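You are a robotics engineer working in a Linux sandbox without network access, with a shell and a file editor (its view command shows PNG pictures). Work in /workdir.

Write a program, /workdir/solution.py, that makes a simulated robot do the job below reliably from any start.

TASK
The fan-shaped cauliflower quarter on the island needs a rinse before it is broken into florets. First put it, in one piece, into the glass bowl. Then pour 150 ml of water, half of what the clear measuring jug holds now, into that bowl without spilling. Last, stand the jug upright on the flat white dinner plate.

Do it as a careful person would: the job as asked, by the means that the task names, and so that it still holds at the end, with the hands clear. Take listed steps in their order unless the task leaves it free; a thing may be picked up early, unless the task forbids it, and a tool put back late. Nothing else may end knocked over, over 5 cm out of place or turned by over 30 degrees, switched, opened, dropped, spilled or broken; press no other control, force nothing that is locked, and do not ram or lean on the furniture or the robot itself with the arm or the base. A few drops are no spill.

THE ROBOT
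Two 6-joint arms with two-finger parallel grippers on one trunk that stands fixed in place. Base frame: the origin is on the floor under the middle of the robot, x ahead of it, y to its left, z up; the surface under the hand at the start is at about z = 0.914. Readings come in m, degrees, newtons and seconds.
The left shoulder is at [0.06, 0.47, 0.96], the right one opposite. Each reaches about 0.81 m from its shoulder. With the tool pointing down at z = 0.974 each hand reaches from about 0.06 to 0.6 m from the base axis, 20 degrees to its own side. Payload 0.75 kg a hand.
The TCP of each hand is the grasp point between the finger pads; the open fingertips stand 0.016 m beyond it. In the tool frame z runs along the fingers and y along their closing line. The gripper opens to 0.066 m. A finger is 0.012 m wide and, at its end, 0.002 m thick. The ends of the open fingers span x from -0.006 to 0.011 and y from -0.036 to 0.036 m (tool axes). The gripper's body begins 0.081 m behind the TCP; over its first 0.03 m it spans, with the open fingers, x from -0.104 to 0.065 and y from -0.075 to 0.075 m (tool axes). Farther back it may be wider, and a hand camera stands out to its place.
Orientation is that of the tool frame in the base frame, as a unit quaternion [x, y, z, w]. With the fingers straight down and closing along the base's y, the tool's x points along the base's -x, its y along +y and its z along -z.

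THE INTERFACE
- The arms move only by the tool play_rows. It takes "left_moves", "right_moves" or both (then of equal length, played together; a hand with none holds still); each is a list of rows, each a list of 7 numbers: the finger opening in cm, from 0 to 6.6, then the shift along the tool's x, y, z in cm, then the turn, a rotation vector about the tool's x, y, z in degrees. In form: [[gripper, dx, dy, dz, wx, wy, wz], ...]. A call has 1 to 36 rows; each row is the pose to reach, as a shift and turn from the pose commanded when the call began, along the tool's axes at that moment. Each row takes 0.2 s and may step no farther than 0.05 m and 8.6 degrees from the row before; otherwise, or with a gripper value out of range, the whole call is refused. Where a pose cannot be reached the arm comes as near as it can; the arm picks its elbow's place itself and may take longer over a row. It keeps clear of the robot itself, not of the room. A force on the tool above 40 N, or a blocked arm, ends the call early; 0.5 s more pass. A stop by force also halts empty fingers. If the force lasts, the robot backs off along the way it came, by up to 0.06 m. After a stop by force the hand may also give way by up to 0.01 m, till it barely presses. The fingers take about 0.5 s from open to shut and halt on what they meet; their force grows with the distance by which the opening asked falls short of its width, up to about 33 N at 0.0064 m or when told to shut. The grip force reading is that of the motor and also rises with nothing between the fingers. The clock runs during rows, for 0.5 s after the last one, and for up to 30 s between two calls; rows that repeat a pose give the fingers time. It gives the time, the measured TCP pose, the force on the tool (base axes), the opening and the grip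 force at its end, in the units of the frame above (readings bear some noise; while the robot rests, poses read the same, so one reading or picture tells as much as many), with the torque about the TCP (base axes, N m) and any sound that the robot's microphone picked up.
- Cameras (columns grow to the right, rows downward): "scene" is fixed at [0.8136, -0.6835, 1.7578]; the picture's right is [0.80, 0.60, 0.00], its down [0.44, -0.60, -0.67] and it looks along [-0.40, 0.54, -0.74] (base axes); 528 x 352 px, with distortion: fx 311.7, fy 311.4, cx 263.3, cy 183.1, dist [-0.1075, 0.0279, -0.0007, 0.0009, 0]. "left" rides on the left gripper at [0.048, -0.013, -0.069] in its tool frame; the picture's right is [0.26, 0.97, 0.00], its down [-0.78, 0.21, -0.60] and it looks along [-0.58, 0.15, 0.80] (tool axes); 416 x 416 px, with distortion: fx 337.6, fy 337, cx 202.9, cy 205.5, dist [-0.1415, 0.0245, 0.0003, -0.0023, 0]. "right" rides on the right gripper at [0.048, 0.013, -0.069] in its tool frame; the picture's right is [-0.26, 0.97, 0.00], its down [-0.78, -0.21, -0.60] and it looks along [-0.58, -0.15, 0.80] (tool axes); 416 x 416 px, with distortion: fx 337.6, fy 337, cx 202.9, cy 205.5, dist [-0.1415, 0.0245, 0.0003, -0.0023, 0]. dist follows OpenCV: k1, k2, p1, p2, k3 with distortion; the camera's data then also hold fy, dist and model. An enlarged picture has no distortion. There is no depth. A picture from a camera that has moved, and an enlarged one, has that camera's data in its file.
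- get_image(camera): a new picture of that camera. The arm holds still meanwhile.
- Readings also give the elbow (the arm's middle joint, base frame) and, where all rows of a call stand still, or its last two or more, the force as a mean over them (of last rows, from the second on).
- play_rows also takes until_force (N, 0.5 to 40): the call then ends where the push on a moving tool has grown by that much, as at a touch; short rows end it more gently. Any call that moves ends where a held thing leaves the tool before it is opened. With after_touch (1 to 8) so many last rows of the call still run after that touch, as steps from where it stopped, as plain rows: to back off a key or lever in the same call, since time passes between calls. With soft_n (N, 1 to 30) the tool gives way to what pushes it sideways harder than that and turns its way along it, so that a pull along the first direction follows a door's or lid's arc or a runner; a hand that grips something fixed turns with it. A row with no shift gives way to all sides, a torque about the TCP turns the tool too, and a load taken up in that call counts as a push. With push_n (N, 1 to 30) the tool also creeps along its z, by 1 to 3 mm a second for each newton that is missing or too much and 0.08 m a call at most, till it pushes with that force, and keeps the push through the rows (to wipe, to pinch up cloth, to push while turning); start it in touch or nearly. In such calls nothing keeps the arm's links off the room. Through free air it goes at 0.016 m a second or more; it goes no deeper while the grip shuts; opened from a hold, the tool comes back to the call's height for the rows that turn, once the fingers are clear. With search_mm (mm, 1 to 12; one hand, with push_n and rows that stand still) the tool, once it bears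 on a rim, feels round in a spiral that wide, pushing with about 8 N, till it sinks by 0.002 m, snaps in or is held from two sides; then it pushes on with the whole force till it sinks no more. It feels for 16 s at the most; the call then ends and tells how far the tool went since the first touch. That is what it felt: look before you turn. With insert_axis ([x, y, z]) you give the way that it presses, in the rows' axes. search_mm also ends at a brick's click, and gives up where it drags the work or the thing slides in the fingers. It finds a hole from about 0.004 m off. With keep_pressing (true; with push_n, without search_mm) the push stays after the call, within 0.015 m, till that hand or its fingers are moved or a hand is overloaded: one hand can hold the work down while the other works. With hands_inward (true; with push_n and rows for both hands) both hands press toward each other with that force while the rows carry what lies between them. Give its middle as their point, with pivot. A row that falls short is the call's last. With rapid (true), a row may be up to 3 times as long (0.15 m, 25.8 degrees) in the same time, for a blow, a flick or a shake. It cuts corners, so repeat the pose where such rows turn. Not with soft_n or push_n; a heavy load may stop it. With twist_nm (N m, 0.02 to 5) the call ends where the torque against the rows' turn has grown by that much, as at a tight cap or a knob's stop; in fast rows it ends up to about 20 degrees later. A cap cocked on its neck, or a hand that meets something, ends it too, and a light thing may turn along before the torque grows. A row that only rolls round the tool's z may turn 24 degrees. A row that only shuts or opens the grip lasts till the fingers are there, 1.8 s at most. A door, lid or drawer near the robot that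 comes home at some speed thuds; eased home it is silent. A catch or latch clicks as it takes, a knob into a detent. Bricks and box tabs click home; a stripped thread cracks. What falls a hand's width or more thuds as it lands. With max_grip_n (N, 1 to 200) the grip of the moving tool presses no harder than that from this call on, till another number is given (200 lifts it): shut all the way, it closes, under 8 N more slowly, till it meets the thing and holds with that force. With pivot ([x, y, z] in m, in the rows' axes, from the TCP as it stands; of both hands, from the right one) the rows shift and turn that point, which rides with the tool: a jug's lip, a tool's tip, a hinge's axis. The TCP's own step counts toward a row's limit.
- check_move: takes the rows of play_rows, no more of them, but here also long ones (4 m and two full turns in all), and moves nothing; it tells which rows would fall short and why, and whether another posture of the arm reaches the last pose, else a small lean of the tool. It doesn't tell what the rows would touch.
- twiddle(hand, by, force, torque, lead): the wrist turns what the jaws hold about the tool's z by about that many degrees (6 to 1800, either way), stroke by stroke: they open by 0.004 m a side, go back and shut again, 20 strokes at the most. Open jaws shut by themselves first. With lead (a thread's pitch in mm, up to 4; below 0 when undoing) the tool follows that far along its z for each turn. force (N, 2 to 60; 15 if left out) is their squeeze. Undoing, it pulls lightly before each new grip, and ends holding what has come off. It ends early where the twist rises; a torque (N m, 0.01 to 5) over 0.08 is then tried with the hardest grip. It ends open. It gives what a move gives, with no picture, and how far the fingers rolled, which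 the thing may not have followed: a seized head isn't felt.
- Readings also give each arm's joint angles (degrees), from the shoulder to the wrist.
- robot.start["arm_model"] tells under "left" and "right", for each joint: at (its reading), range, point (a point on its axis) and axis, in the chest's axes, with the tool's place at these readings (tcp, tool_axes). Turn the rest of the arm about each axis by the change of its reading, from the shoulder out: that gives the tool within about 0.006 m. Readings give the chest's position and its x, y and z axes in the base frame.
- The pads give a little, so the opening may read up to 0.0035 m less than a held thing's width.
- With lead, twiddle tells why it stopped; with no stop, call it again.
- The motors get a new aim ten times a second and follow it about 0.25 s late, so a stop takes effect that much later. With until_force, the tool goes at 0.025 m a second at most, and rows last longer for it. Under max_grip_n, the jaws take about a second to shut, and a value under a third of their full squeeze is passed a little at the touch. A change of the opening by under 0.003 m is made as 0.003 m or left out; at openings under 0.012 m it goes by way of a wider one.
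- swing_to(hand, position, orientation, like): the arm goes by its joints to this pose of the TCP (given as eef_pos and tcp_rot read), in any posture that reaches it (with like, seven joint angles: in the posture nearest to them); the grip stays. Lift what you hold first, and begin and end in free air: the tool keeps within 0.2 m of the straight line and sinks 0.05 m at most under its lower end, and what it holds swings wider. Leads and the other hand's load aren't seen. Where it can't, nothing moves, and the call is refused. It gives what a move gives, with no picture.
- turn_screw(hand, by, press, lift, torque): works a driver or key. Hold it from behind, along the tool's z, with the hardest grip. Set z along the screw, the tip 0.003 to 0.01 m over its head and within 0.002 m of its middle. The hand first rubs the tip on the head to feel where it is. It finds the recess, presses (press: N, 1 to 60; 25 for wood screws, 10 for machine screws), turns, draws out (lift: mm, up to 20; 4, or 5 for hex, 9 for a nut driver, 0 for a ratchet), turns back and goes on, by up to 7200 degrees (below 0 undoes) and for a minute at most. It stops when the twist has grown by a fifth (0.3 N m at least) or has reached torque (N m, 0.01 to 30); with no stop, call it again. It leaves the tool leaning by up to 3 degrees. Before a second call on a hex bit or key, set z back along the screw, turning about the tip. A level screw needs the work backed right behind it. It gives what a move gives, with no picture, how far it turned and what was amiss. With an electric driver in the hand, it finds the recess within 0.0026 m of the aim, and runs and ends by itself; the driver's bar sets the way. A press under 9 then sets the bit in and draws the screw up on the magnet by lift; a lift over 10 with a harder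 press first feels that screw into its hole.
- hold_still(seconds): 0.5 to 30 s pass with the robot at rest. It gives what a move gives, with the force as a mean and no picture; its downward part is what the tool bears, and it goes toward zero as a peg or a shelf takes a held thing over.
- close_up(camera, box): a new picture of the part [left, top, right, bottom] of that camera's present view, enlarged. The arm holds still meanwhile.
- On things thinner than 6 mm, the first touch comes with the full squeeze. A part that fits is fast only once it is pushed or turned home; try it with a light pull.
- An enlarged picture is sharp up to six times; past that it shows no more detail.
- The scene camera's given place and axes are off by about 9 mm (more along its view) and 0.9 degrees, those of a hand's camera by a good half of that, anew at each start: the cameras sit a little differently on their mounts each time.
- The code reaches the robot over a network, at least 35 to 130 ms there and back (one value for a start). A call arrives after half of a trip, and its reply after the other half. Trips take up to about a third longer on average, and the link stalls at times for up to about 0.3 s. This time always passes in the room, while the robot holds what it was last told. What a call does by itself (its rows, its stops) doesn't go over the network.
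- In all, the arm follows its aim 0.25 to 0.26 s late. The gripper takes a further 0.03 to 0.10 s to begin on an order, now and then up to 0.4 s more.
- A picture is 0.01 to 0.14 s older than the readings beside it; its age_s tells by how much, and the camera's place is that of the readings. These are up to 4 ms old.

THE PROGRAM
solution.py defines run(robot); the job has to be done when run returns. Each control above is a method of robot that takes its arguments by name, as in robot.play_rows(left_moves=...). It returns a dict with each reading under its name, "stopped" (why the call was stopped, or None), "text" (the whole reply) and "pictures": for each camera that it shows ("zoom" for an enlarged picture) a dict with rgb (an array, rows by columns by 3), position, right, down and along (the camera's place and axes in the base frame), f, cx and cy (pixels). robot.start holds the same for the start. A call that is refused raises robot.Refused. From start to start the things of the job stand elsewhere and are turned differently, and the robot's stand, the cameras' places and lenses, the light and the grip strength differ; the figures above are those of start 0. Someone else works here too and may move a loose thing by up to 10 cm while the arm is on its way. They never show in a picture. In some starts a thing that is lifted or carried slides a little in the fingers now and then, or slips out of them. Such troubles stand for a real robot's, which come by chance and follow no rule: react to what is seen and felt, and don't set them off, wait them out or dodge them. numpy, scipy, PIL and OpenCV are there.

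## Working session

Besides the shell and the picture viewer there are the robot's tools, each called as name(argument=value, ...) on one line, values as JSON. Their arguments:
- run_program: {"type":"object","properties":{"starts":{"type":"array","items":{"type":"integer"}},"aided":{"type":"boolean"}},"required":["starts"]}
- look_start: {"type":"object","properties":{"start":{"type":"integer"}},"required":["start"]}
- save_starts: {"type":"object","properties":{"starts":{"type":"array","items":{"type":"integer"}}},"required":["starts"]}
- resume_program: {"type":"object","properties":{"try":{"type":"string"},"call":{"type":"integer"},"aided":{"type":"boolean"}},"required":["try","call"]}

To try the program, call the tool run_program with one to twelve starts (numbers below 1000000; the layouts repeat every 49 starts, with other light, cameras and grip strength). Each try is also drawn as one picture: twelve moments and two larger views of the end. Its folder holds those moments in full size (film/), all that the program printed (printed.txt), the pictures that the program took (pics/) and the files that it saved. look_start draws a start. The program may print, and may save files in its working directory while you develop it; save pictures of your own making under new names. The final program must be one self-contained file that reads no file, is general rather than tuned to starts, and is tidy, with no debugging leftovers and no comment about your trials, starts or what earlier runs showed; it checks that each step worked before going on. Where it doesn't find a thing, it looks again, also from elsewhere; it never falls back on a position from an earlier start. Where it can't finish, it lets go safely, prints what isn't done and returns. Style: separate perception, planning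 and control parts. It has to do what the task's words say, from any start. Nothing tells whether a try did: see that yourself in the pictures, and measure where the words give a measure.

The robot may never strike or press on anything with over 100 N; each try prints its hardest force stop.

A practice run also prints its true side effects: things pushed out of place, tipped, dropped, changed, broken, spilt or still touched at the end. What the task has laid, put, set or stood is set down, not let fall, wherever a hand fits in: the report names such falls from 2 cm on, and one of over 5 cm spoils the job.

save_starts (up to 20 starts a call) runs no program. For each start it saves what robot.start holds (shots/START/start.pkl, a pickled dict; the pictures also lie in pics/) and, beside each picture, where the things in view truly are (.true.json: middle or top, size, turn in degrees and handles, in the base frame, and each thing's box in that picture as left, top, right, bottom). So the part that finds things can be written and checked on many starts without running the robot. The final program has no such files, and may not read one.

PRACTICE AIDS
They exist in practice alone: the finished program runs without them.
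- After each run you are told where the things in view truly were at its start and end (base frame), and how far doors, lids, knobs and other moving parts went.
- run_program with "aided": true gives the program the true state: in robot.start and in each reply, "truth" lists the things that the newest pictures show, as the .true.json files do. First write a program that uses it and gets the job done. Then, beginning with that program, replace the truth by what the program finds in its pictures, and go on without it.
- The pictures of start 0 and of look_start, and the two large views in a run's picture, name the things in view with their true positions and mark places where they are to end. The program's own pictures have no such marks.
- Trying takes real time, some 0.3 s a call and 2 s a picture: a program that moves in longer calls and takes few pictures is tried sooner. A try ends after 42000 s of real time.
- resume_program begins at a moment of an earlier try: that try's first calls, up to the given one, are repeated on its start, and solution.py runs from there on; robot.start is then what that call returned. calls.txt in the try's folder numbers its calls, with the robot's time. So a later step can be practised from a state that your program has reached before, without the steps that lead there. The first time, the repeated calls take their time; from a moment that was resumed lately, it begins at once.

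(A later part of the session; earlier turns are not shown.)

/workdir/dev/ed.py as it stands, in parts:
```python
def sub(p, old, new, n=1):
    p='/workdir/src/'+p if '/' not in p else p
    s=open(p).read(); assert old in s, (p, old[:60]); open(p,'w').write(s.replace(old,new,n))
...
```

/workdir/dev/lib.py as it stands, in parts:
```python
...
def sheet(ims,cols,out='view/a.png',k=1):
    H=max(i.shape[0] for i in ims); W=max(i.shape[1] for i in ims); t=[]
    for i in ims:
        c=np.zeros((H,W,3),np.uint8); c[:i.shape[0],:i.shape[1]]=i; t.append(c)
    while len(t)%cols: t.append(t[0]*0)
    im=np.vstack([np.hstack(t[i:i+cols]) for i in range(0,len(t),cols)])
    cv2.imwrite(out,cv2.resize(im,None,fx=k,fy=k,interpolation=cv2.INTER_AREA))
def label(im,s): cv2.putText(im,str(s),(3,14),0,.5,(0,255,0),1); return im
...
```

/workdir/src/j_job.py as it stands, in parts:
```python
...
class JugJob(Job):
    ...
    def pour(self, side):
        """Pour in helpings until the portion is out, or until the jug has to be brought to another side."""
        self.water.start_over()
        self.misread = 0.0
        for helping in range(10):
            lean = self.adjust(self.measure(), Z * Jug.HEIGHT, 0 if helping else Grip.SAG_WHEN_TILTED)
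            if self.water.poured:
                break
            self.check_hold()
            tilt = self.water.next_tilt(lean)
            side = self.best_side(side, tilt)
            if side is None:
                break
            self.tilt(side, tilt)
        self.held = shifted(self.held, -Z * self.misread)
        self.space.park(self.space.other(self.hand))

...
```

View /workdir/runs/056_start106/film.png

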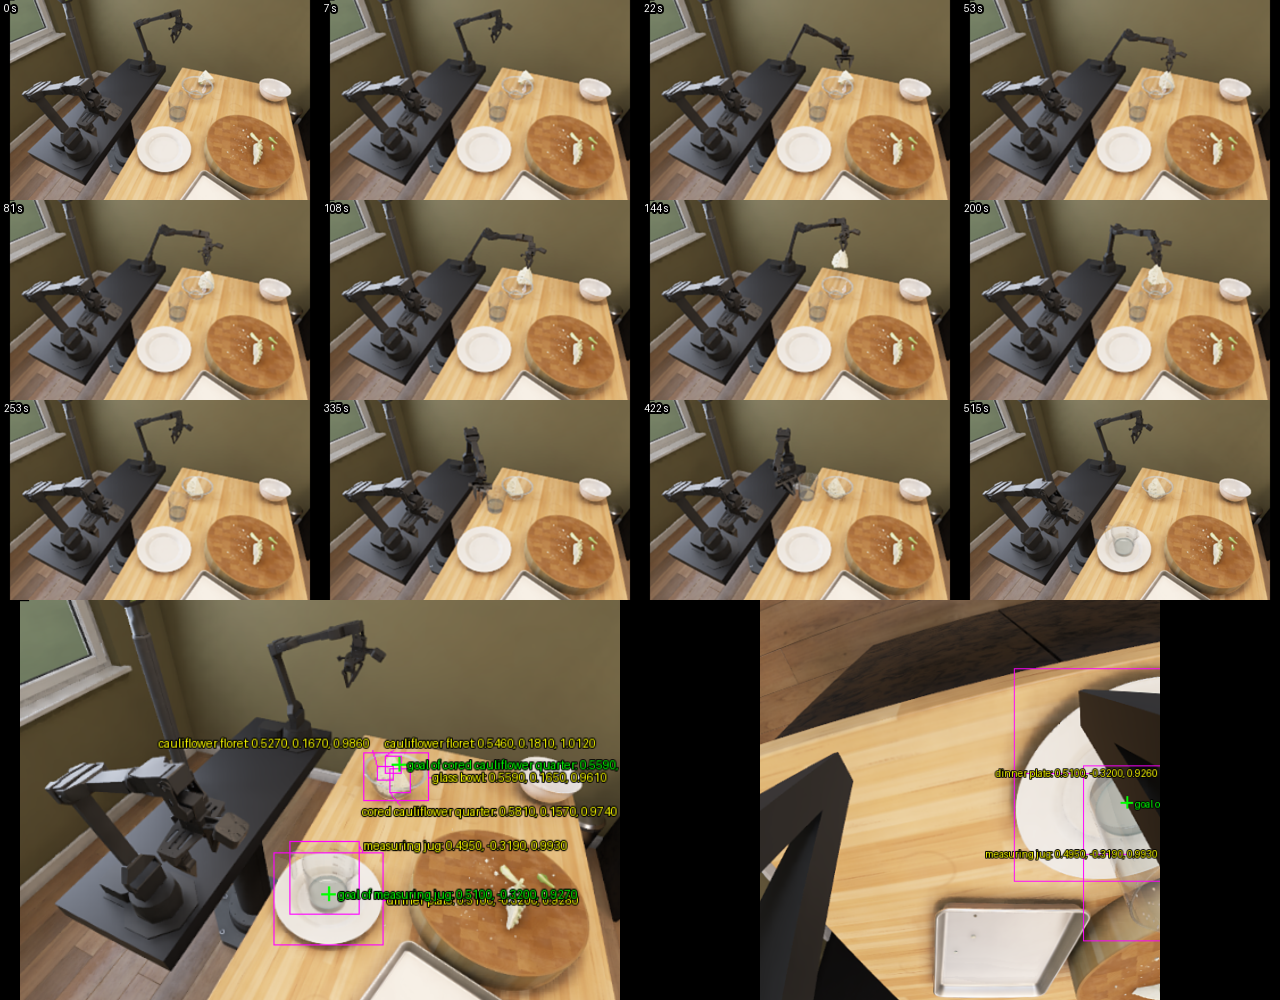

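```bash
cd /workdir; python - <<'E'
exec(open('dev/ed.py').read())
sub('j_job.py','for helping in range(10):','for helping in range(14):')
E
cat $(ls src/*.py | LC_ALL=C sort) > solution.py; python - <<'E'
import ast,importlib.util,re,collections
s=open('/workdir/solution.py').read(); t=ast.parse(s); print(len(s.splitlines()), max(map(len,s.splitlines())))
sp=importlib.util.spec_from_file_location('s','/workdir/solution.py'); m=importlib.util.module_from_spec(sp); sp.loader.exec_module(m)
c=collections.Counter(re.findall(r'\w+',s))
print([n.name for n in ast.walk(t) if isinstance(n,(ast.FunctionDef,ast.ClassDef)) and c[n.name]<2])
E
grep -n 'open(\|pickle\|truth\|debug' solution.py; cp solution.py dev/sol058.py; rm -rf dev/src058; cp -r src dev/src058; diff dev/sol056.py solution.py
```

```text
2323 120
[]
183a184,189
>     def bare(self):
>         """The same view with no part of it disregarded."""
>         bare = copy.copy(self)
>         bare.hidden, bare.edges = np.zeros_like(self.hidden), {}
>         return bare
> 
750,751c756,760
<     water = (0.75 * shore + 0.25 * floor) * legibility(view, placed(x)) * (least < volume < most)
<     return Sighting(jug, placed(x), water, volume, view.eye)
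---
>     return Sighting(jug, placed(x), (0.75 * shore + 0.25 * floor) * (least < volume < most), volume, view.eye)
> 
> 
> def quality(seen):
>     return seen.score + 0.5 * seen.water_score
764,766d772
<     def quality(seen):
<         return seen.score + 0.5 * seen.water_score
< 
1347,1348c1353,1356
<     KEEPS, AT_TILT, PER_DEGREE = 225.0, 64.0, 16.0
<     TOLERANCE = 7.0
---
>     KEEPS, AT_TILT, PER_DEGREE = 235.0, 64.0, 16.0
>     TOLERANCE, RESERVE = 7.0, 55.0
>     # The held jug seems to have this many millilitres more in it than it has.
>     SEEMS_MORE = 4.0
1352c1360,1361
<         self.begun, self.tilt, self.bias = False, None, 0.0
---
>         self.begun, self.bias = False, self.SEEMS_MORE
>         self.tilt = self.before = None
1373c1382
<             self.bias = 0.5 * np.clip(left - np.median(self.at_first), -10, 20)
---
>             self.bias = self.SEEMS_MORE + 0.5 * np.clip(left - np.median(self.at_first), -16, 20)
1382,1383c1391,1395
<     def next_tilt(self):
<         """The tilt for the next helping: at first well short of the goal, then most of the remaining way."""
---
>     def next_tilt(self, lean):
>         """The tilt for the next helping: at first well short of the goal, then most of the remaining way.
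> 
>         The jug may keep most of the lean, in degrees towards its spout, that it has in the fingers.
>         """
1386c1398,1399
<             self.tilt = self.AT_TILT + (self.KEEPS - (self.left - excess + 38)) / self.PER_DEGREE
---
>             keep = self.left - excess + self.RESERVE
>             self.tilt = self.AT_TILT + (self.KEEPS - keep) / self.PER_DEGREE - 0.9 * max(lean, 0)
1388,1389c1401,1403
<             self.tilt += (0.8 * excess + 1) / self.PER_DEGREE
<         self.begun = True
---
>             nothing_ran = self.left > self.before - 3
>             self.tilt += max(0.8 * excess / self.PER_DEGREE, 0.7 * nothing_ran)
>         self.begun, self.before = True, self.left
1741c1755
<         if seen.water_score > self.SURE:
---
>         if seen.water_score * legibility(view, seen.pose) > self.SURE:
1745c1759,1762
<         """One camera's Sighting of the held jug, placed by what it sees of a resting reference thing."""
---
>         """One camera's Sighting of the held jug, placed by what it sees of a resting reference thing.
> 
>         Before a dark background, much of the jug is taken for the arm, so it is also sought in the bare picture.
>         """
1755,1756c1772,1774
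<         seen = sight_held_jug(view, expected, *self.water.bounds())
<         return seen._replace(score=min(score + 0.1, seen.score))
---
>         seen = max((sight_held_jug(v, expected, *self.water.bounds()) for v in (view, view.bare())), key=quality)
>         return seen._replace(score=min(score + 0.1, seen.score),
>                              water_score=seen.water_score * legibility(view, seen.pose))
2195a2214
>         Gives the degrees by which it leans towards its spout beyond the sag that is allowed for.
2202c2221,2222
<         self.held = shifted(turned(self.held, -np.clip(sag, -most_sag, most_sag) * Y, hold), Z * slide)
---
>         allowed = np.clip(sag, -most_sag, most_sag)
>         self.held = shifted(turned(self.held, -allowed * Y, hold), Z * slide)
2205a2226
>         return allowed - sag
2223,2224c2244,2245
<         for helping in range(10):
<             self.adjust(self.measure(), Z * Jug.HEIGHT, 0 if helping else Grip.SAG_WHEN_TILTED)
---
>         for helping in range(14):
>             lean = self.adjust(self.measure(), Z * Jug.HEIGHT, 0 if helping else Grip.SAG_WHEN_TILTED)
2228c2249
<             tilt = self.water.next_tilt()
---
>             tilt = self.water.next_tilt(lean)
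2264c2285,2287
<         hand.follow(tools([*np.linspace(50, tilt - 8, 5), *np.arange(tilt - 7, tilt + 0.5)]))
---
>         hand.follow(tools([*np.linspace(50, tilt - 8, 5), *np.arange(tilt - 7, tilt - 1.5)]))
>         behind = np.clip(tilt - 2 - tilt_of(hand.pose @ inverse(self.held)), -1, 2)
>         hand.follow(tools(np.linspace(tilt - 2, tilt + behind, 4)[1:]))
```

run_program(starts=[117,118,119,120,121,122,123,124,125,126,127,128])

```text
start 117: the program ran to its end; ended at 453 s after 282 calls; force stops 0; side effects: none; picture: runs/058_start117/film.png
truly, at the start (base frame, m): cored cauliflower quarter middle [0.556, 0.381, 0.976], turned -90.0 degrees; glass bowl middle [0.509, 0.215, 0.961], turned -90.0 degrees; measuring jug middle [0.431, -0.075, 0.986], turned 29.0 degrees; dinner plate middle [0.433, -0.39, 0.926], turned 92.0 degrees; cauliflower floret middle [0.53, 0.431, 0.968], turned -90.0 degrees; cauliflower floret middle [0.515, 0.406, 0.947], turned -90.0 degrees; cauliflower floret middle [0.519, 0.366, 0.943], turned -90.0 degrees; cauliflower floret middle [0.56, 0.416, 0.947], turned -90.0 degrees; cauliflower floret middle [0.537, 0.347, 0.954], turned -90.0 degrees; cauliflower floret middle [0.575, 0.379, 0.942], turned -90.0 degrees; cauliflower floret middle [0.585, 0.363, 0.968], turned -90.0 degrees
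truly, at the end (base frame, m): glass bowl middle [0.509, 0.215, 0.961], turned -90.0 degrees; measuring jug middle [0.422, -0.392, 0.993], turned 171.0 degrees; dinner plate middle [0.433, -0.39, 0.926], turned 92.0 degrees; cauliflower floret middle [0.497, 0.234, 1.014], turned -93.0 degrees; cauliflower floret middle [0.474, 0.228, 0.989], turned -93.0 degrees; cauliflower floret middle [0.514, 0.25, 0.981], turned -93.0 degrees; cauliflower floret middle [0.524, 0.235, 0.946], turned -93.0 degrees
Done: the quarter and about 155 ml of water are in the bowl; the jug is on the plate.

start 118: the program ran to its end; ended at 399 s after 254 calls; force stops 0; side effects: none; picture: runs/058_start118/film.png
truly, at the start (base frame, m): cored cauliflower quarter middle [0.606, 0.231, 0.976], turned -90.0 degrees; glass bowl middle [0.467, 0.042, 0.961], turned -88.0 degrees; measuring jug middle [0.527, -0.178, 0.986], turned 99.0 degrees; dinner plate middle [0.51, -0.42, 0.926], turned -90.0 degrees; cauliflower floret middle [0.58, 0.281, 0.968], turned -90.0 degrees; cauliflower floret middle [0.565, 0.256, 0.947], turned -90.0 degrees; cauliflower floret middle [0.61, 0.266, 0.947], turned -90.0 degrees; cauliflower floret middle [0.569, 0.216, 0.943], turned -90.0 degrees; cauliflower floret middle [0.587, 0.197, 0.954], turned -90.0 degrees
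truly, at the end (base frame, m): cored cauliflower quarter middle [0.484, 0.023, 0.976], turned -93.0 degrees; glass bowl middle [0.466, 0.042, 0.961], turned -87.0 degrees; measuring jug middle [0.528, -0.43, 0.993], turned -43.0 degrees; dinner plate middle [0.51, -0.42, 0.926], turned -90.0 degrees
Done: the quarter and about 145 ml of water are in the bowl; the jug is on the plate.

start 119: the program ran to its end; ended at 421 s after 272 calls; force stops 0; side effects: none; picture: runs/058_start119/film.png
truly, at the start (base frame, m): cored cauliflower quarter middle [0.556, 0.381, 0.976], turned -90.0 degrees; glass bowl middle [0.512, 0.191, 0.961], turned 1.0 degrees; measuring jug middle [0.458, -0.024, 0.986], turned -27.0 degrees; dinner plate middle [0.46, -0.27, 0.926], turned -90.0 degrees; cauliflower leaf middle [0.519, 0.335, 0.943], turned -90.0 degrees; cauliflower floret middle [0.537, 0.347, 0.954], turned -90.0 degrees; cauliflower floret middle [0.519, 0.366, 0.943], turned -90.0 degrees; cauliflower floret middle [0.515, 0.406, 0.947], turned -90.0 degrees; cauliflower floret middle [0.53, 0.431, 0.968], turned -90.0 degrees; cauliflower floret middle [0.585, 0.363, 0.968], turned -90.0 degrees; cauliflower floret middle [0.575, 0.379, 0.942], turned -90.0 degrees; cauliflower floret middle [0.56, 0.416, 0.947], turned -90.0 degrees
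truly, at the end (base frame, m): cored cauliflower quarter middle [0.526, 0.185, 0.974], turned -79.0 degrees; glass bowl middle [0.512, 0.191, 0.961], turned 1.0 degrees; measuring jug middle [0.446, -0.276, 0.993], turned -173.0 degrees; dinner plate middle [0.46, -0.27, 0.926], turned -90.0 degrees; cauliflower floret middle [0.494, 0.211, 1.013], turned -79.0 degrees; cauliflower floret middle [0.473, 0.199, 0.986], turned -79.0 degrees; cauliflower floret middle [0.51, 0.227, 0.98], turned -79.0 degrees; cauliflower floret middle [0.525, 0.212, 0.946], turned -79.0 degrees; cauliflower floret middle [0.504, 0.165, 0.941], turned -79.0 degrees; cauliflower floret middle [0.549, 0.191, 0.947], turned -79.0 degrees
Done: the quarter and about 151 ml of water are in the bowl; the jug is on the plate.

start 120: the program ran to its end; ended at 407 s after 243 calls; force stops 0; side effects: none; picture: runs/058_start120/film.png
truly, at the start (base frame, m): cored cauliflower quarter middle [0.556, 0.381, 0.976], turned -90.0 degrees; glass bowl middle [0.509, 0.215, 0.961], turned -90.0 degrees; measuring jug middle [0.427, -0.035, 0.986], turned 170.0 degrees; dinner plate middle [0.46, -0.27, 0.926], turned -90.0 degrees; cauliflower leaf middle [0.519, 0.335, 0.943], turned -90.0 degrees; cauliflower floret middle [0.537, 0.347, 0.954], turned -90.0 degrees; cauliflower floret middle [0.519, 0.366, 0.943], turned -90.0 degrees; cauliflower floret middle [0.515, 0.406, 0.947], turned -90.0 degrees; cauliflower floret middle [0.53, 0.431, 0.968], turned -90.0 degrees; cauliflower floret middle [0.585, 0.363, 0.968], turned -90.0 degrees; cauliflower floret middle [0.575, 0.379, 0.942], turned -90.0 degrees; cauliflower floret middle [0.56, 0.416,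 0.947], turned -90.0 degrees
truly, at the end (base frame, m): cored cauliflower quarter middle [0.52, 0.206, 0.972], turned -101.0 degrees; glass bowl middle [0.509, 0.215, 0.961], turned -90.0 degrees; measuring jug middle [0.443, -0.266, 0.993], turned 178.0 degrees; dinner plate middle [0.46, -0.27, 0.926], turned -90.0 degrees; cauliflower floret middle [0.5, 0.237, 1.016], turned -101.0 degrees; cauliflower floret middle [0.474, 0.231, 0.992], turned -101.0 degrees; cauliflower floret middle [0.514, 0.25, 0.981], turned -101.0 degrees; cauliflower floret middle [0.489, 0.193, 0.943], turned -101.0 degrees; cauliflower floret middle [0.521, 0.234, 0.945], turned -101.0 degrees; cauliflower floret middle [0.54, 0.208, 0.943], turned -101.0 degrees
Done: the quarter and about 143 ml of water are in the bowl; the jug is on the plate.

start 121: the program ran to its end; ended at 315 s after 181 calls; force stops 0; side effects: none; picture: runs/058_start121/film.png
truly, at the start (base frame, m): cored cauliflower quarter middle [0.506, 0.231, 0.976], turned -90.0 degrees; glass bowl middle [0.459, 0.065, 0.961], turned -90.0 degrees; measuring jug middle [0.444, -0.159, 0.986], turned -113.0 degrees; dinner plate middle [0.367, -0.432, 0.926], turned 86.0 degrees; cauliflower floret middle [0.48, 0.281, 0.968], turned -90.0 degrees; cauliflower floret middle [0.465, 0.256, 0.947], turned -90.0 degrees; cauliflower floret middle [0.469, 0.216, 0.943], turned -90.0 degrees; cauliflower floret middle [0.487, 0.197, 0.954], turned -90.0 degrees; cauliflower floret middle [0.535, 0.213, 0.968], turned -90.0 degrees
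truly, at the end (base frame, m): cored cauliflower quarter middle [0.48, 0.053, 0.975], turned -80.0 degrees; glass bowl middle [0.459, 0.065, 0.961], turned -90.0 degrees; measuring jug middle [0.374, -0.442, 0.993], turned -54.0 degrees; dinner plate middle [0.367, -0.432, 0.926], turned 86.0 degrees; cauliflower floret middle [0.447, 0.082, 1.012], turned -80.0 degrees; cauliflower floret middle [0.427, 0.071, 0.985], turned -80.0 degrees; cauliflower floret middle [0.434, 0.047, 0.952], turned -80.0 degrees; cauliflower floret middle [0.457, 0.035, 0.941], turned -80.0 degrees; cauliflower floret middle [0.466, 0.096, 0.98], turned -80.0 degrees
Done: the quarter and about 161 ml of water are in the bowl; the jug is on the plate.

start 122: the program ran to its end; ended at 433 s after 234 calls; force stops 0; side effects: none; picture: runs/058_start122/film.png
truly, at the start (base frame, m): cored cauliflower quarter middle [0.606, 0.431, 0.976], turned -90.0 degrees; glass bowl middle [0.645, 0.253, 0.961], turned -178.0 degrees; measuring jug middle [0.54, 0.022, 0.986], turned -151.0 degrees; dinner plate middle [0.51, -0.22, 0.926], turned -90.0 degrees; cauliflower leaf middle [0.569, 0.385, 0.943], turned -90.0 degrees; cauliflower floret middle [0.587, 0.397, 0.954], turned -90.0 degrees
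truly, at the end (base frame, m): cored cauliflower quarter middle [0.669, 0.25, 0.974], turned -55.0 degrees; glass bowl middle [0.645, 0.253, 0.961], turned -177.0 degrees; measuring jug middle [0.496, -0.221, 0.993], turned -165.0 degrees; dinner plate middle [0.51, -0.22, 0.926], turned -90.0 degrees; cauliflower floret middle [0.629, 0.261, 1.013], turned -55.0 degrees; cauliflower floret middle [0.615, 0.244, 0.985], turned -55.0 degrees; cauliflower floret middle [0.639, 0.283, 0.981], turned -55.0 degrees
Done: the quarter and about 169 ml of water are in the bowl; the jug is on the plate.

start 123: the program ran to its end; ended at 460 s after 268 calls; force stops 0; side effects: none; picture: runs/058_start123/film.png
truly, at the start (base frame, m): cored cauliflower quarter middle [0.606, 0.381, 0.976], turned -90.0 degrees; glass bowl middle [0.574, 0.203, 0.961], turned -90.0 degrees; measuring jug middle [0.442, -0.009, 0.986], turned 90.0 degrees; dinner plate middle [0.51, -0.27, 0.926], turned -90.0 degrees; cauliflower leaf middle [0.569, 0.335, 0.943], turned -90.0 degrees; cauliflower floret middle [0.587, 0.347, 0.954], turned -90.0 degrees; cauliflower floret middle [0.569, 0.366, 0.943], turned -90.0 degrees; cauliflower floret middle [0.565, 0.406, 0.947], turned -90.0 degrees; cauliflower floret middle [0.58, 0.431, 0.968], turned -90.0 degrees; cauliflower floret middle [0.635, 0.363, 0.968], turned -90.0 degrees
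truly, at the end (base frame, m): glass bowl middle [0.574, 0.203, 0.961], turned -90.0 degrees; measuring jug middle [0.504, -0.251, 0.993], turned 111.0 degrees; dinner plate middle [0.51, -0.27, 0.926], turned -90.0 degrees; cauliflower floret middle [0.548, 0.241, 1.013], turned -83.0 degrees; cauliflower floret middle [0.527, 0.228, 0.988], turned -83.0 degrees; cauliflower floret middle [0.532, 0.202, 0.956], turned -83.0 degrees; cauliflower floret middle [0.555, 0.19, 0.944], turned -83.0 degrees
Setback: the left hand is out of reach, approached as far as the arm can: row 1 (row 1: the arm can't take that pose from this posture; short by 0.0 m and 4.0 degrees).
Done: the quarter and about 157 ml of water are in the bowl; the jug is on the plate.

start 124: the program ran to its end; ended at 412 s after 242 calls; force stops 0; side effects: none; picture: runs/058_start124/film.png
truly, at the start (base frame, m): cored cauliflower quarter middle [0.456, 0.281, 0.976], turned -90.0 degrees; glass bowl middle [0.409, 0.115, 0.961], turned -90.0 degrees; measuring jug middle [0.313, -0.098, 0.986], turned 30.0 degrees; dinner plate middle [0.342, -0.342, 0.926], turned -180.0 degrees; cauliflower floret middle [0.43, 0.331, 0.968], turned -90.0 degrees; cauliflower floret middle [0.415, 0.306, 0.947], turned -90.0 degrees; cauliflower floret middle [0.46, 0.316, 0.947], turned -90.0 degrees; cauliflower floret middle [0.419, 0.266, 0.943], turned -90.0 degrees; cauliflower floret middle [0.437, 0.247, 0.954], turned -90.0 degrees; cauliflower floret middle [0.475, 0.279, 0.942], turned -90.0 degrees; cauliflower floret middle [0.485, 0.263, 0.968], turned -90.0 degrees
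truly, at the end (base frame, m): cored cauliflower quarter middle [0.42, 0.114, 0.973], turned -86.0 degrees; glass bowl middle [0.409, 0.115, 0.961], turned -90.0 degrees; measuring jug middle [0.347, -0.332, 0.993], turned 85.0 degrees; dinner plate middle [0.342, -0.342, 0.926], turned -180.0 degrees; cauliflower floret middle [0.39, 0.143, 1.013], turned -86.0 degrees; cauliflower floret middle [0.408, 0.157, 0.98], turned -86.0 degrees; cauliflower floret middle [0.369, 0.133, 0.986], turned -86.0 degrees; cauliflower floret middle [0.373, 0.11, 0.953], turned -86.0 degrees; cauliflower floret middle [0.443, 0.118, 0.947], turned -86.0 degrees; cauliflower floret middle [0.395, 0.098, 0.94], turned -86.0 degrees; cauliflower leaf middle [0.374, 0.09, 0.93], turned -86.0 degrees
Done: the quarter and about 153 ml of water are in the bowl; the jug is on the plate.

start 125: the program ran to its end; ended at 483 s after 295 calls; force stops 0; side effects: none; picture: runs/058_start125/film.png
truly, at the start (base frame, m): cored cauliflower quarter middle [0.556, 0.331, 0.976], turned -90.0 degrees; glass bowl middle [0.568, 0.146, 0.961], turned 88.0 degrees; measuring jug middle [0.48, -0.065, 0.986], turned 90.0 degrees; dinner plate middle [0.444, -0.305, 0.926], turned 88.0 degrees
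truly, at the end (base frame, m): cored cauliflower quarter middle [0.581, 0.149, 0.973], turned -69.0 degrees; glass bowl middle [0.568, 0.146, 0.961], turned 88.0 degrees; measuring jug middle [0.433, -0.305, 0.993], turned -172.0 degrees; dinner plate middle [0.444, -0.305, 0.926], turned 88.0 degrees
Done: the quarter and about 144 ml of water are in the bowl; the jug is on the plate.

start 126: the program ran to its end; ended at 430 s after 261 calls; force stops 0; side effects: none; picture: runs/058_start126/film.png
truly, at the start (base frame, m): cored cauliflower quarter middle [0.556, 0.281, 0.976], turned -90.0 degrees; glass bowl middle [0.478, 0.088, 0.961], turned 78.0 degrees; measuring jug middle [0.39, -0.178, 0.986], turned 122.0 degrees; dinner plate middle [0.431, -0.467, 0.926], turned 176.0 degrees; cauliflower floret middle [0.53, 0.331, 0.968], turned -90.0 degrees; cauliflower floret middle [0.515, 0.306, 0.947], turned -90.0 degrees; cauliflower floret middle [0.56, 0.316, 0.947], turned -90.0 degrees; cauliflower floret middle [0.519, 0.266, 0.943], turned -90.0 degrees; cauliflower floret middle [0.537, 0.247, 0.954], turned -90.0 degrees; cauliflower floret middle [0.575, 0.279, 0.942], turned -90.0 degrees; cauliflower floret middle [0.585, 0.263, 0.968], turned -90.0 degrees
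truly, at the end (base frame, m): cored cauliflower quarter middle [0.498, 0.091, 0.974], turned -51.0 degrees; glass bowl middle [0.478, 0.088, 0.961], turned 79.0 degrees; measuring jug middle [0.417, -0.46, 0.993], turned 159.0 degrees; dinner plate middle [0.431, -0.467, 0.926], turned 176.0 degrees; cauliflower floret middle [0.456, 0.099, 1.013], turned -51.0 degrees; cauliflower floret middle [0.465, 0.122, 0.981], turned -51.0 degrees; cauliflower floret middle [0.444, 0.081, 0.985], turned -51.0 degrees; cauliflower floret middle [0.485, 0.116, 0.947], turned -52.0 degrees
Done: the quarter and about 156 ml of water are in the bowl; the jug is on the plate.

start 127: the program ran to its end; ended at 422 s after 271 calls; force stops 0; side effects: none; picture: runs/058_start127/film.png
truly, at the start (base frame, m): cored cauliflower quarter middle [0.456, 0.281, 0.976], turned -90.0 degrees; glass bowl middle [0.409, 0.115, 0.961], turned -90.0 degrees; measuring jug middle [0.27, -0.122, 0.986], turned 104.0 degrees; dinner plate middle [0.36, -0.37, 0.926], turned -90.0 degrees; cauliflower floret middle [0.43, 0.331, 0.968], turned -90.0 degrees; cauliflower floret middle [0.415, 0.306, 0.947], turned -90.0 degrees; cauliflower floret middle [0.419, 0.266, 0.943], turned -90.0 degrees; cauliflower floret middle [0.437, 0.247, 0.954], turned -90.0 degrees; cauliflower crumb middle [0.654, -0.327, 0.994], turned -90.0 degrees
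truly, at the end (base frame, m): glass bowl middle [0.409, 0.115, 0.961], turned -90.0 degrees; measuring jug middle [0.341, -0.364, 0.993], turned 174.0 degrees; dinner plate middle [0.36, -0.37, 0.926], turned -90.0 degrees; cauliflower floret middle [0.399, 0.133, 1.012], turned -88.0 degrees; cauliflower floret middle [0.42, 0.145, 0.98], turned -88.0 degrees; cauliflower floret middle [0.378, 0.125, 0.984], turned -88.0 degrees; cauliflower crumb middle [0.654, -0.327, 0.994], turned -90.0 degrees; cauliflower crumb middle [0.615, -0.612, 0.918], turned -90.0 degrees; cauliflower floret middle [0.382, 0.101, 0.952], turned -88.0 degrees
Done: the quarter and about 143 ml of water are in the bowl; the jug is on the plate.

start 128: the program ran to its end; ended at 439 s after 257 calls; force stops 0; side effects: none; picture: runs/058_start128/film.png
truly, at the start (base frame, m): cored cauliflower quarter middle [0.606, 0.431, 0.976], turned -90.0 degrees; glass bowl middle [0.559, 0.265, 0.961], turned -90.0 degrees; measuring jug middle [0.47, 0.015, 0.986], turned 166.0 degrees; dinner plate middle [0.51, -0.22, 0.926], turned -90.0 degrees
truly, at the end (base frame, m): glass bowl middle [0.559, 0.265, 0.961], turned -90.0 degrees; measuring jug middle [0.497, -0.222, 0.993], turned -171.0 degrees; dinner plate middle [0.51, -0.22, 0.926], turned -90.0 degrees
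Done: the quarter and about 154 ml of water are in the bowl; the jug is on the plate.
```

```bash
cd /workdir; cmp solution.py dev/sol058.py && echo same; timeout 560 python dev/t_re4.py 058
```

```text
same
117 307(y2.0) / 226(y1.1) / 176(y0.9) / 156(y2.1) p143(0.84) p121(0.34)
118 293(y-9.7) / 181(y-10.5) / 160(y-7.9) p167(0.84) p164(0.83)
119 319(y-1.6) / 193(y0.6) / 160(y1.2) p152(0.78) p130(0.80)
120 299(y-0.5) / 216(y0.5) / 158(y1.0) p164(0.76) p148(0.72)
121 112(y4.3 0.58,0.61) / 276(y-0.7 0.69,0.54) / 276(y-1.2 0.71,0.56) p156(0.79) p141(0.75)
122 296(y-2.4) / 212(y1.8) / 171(y1.3) / 144(y0.8) p133(0.81) p131(0.80)
123 296(y1.9) / 197(y-0.3) / 146(y0.6) p160(0.76) p144(0.79)
124 305(y-2.7) / 232(y1.0) / 175(y2.0) / 158(y1.2) p156(0.80) p49(0.00)
125 298(y-5.8) / 177(y-3.3) / 159(y-0.5) p156(0.85) p64(0.00)
126 309(y-0.7) / 189(y1.4) / 165(y0.8) / 151(y1.4) p135(0.81) p133(0.80)
127 308(y-2.9) / 210(y-0.5) / 166(y-1.1 0.64,0.80) p152(0.75) p151(0.79)
128 312(y1.2) / 184(y0.3) / 161(y-0.1 0.58,0.76) p157(0.74) p156(0.71)
```

```bash
cd /workdir; cat > dev/t_end.py <<'E'
exec(open('dev/lib.py').read())
ims=[]
for r in sorted(glob.glob(f'runs/{sys.argv[1]}_*')):
    calls=[l.split() for l in open(r+'/calls.txt')]
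    zs=sorted(glob.glob(r+'/pics/*_zoom.png')); ks=[i for i,c in enumerate(calls) if c[3]=='close_up']; pic=dict(zip(ks,zs))
    i=max(i for i,c in enumerate(calls) if c[3]=='hold_still')
    a=cv2.imread(pic[i+2])[:,70:-70]; b=cv2.imread(zs[-1])[:,70:-70]
    h=min(a.shape[0],b.shape[0]); ims.append(label(np.hstack([a[:h],b[:h]]),r[-3:]))
sheet(ims,3,k=.8)
E
python dev/t_end.py 058; python -c "
import cv2; print(cv2.imread('/workdir/view/a.png').shape)"
```

```text
(1133, 1862, 3)
```

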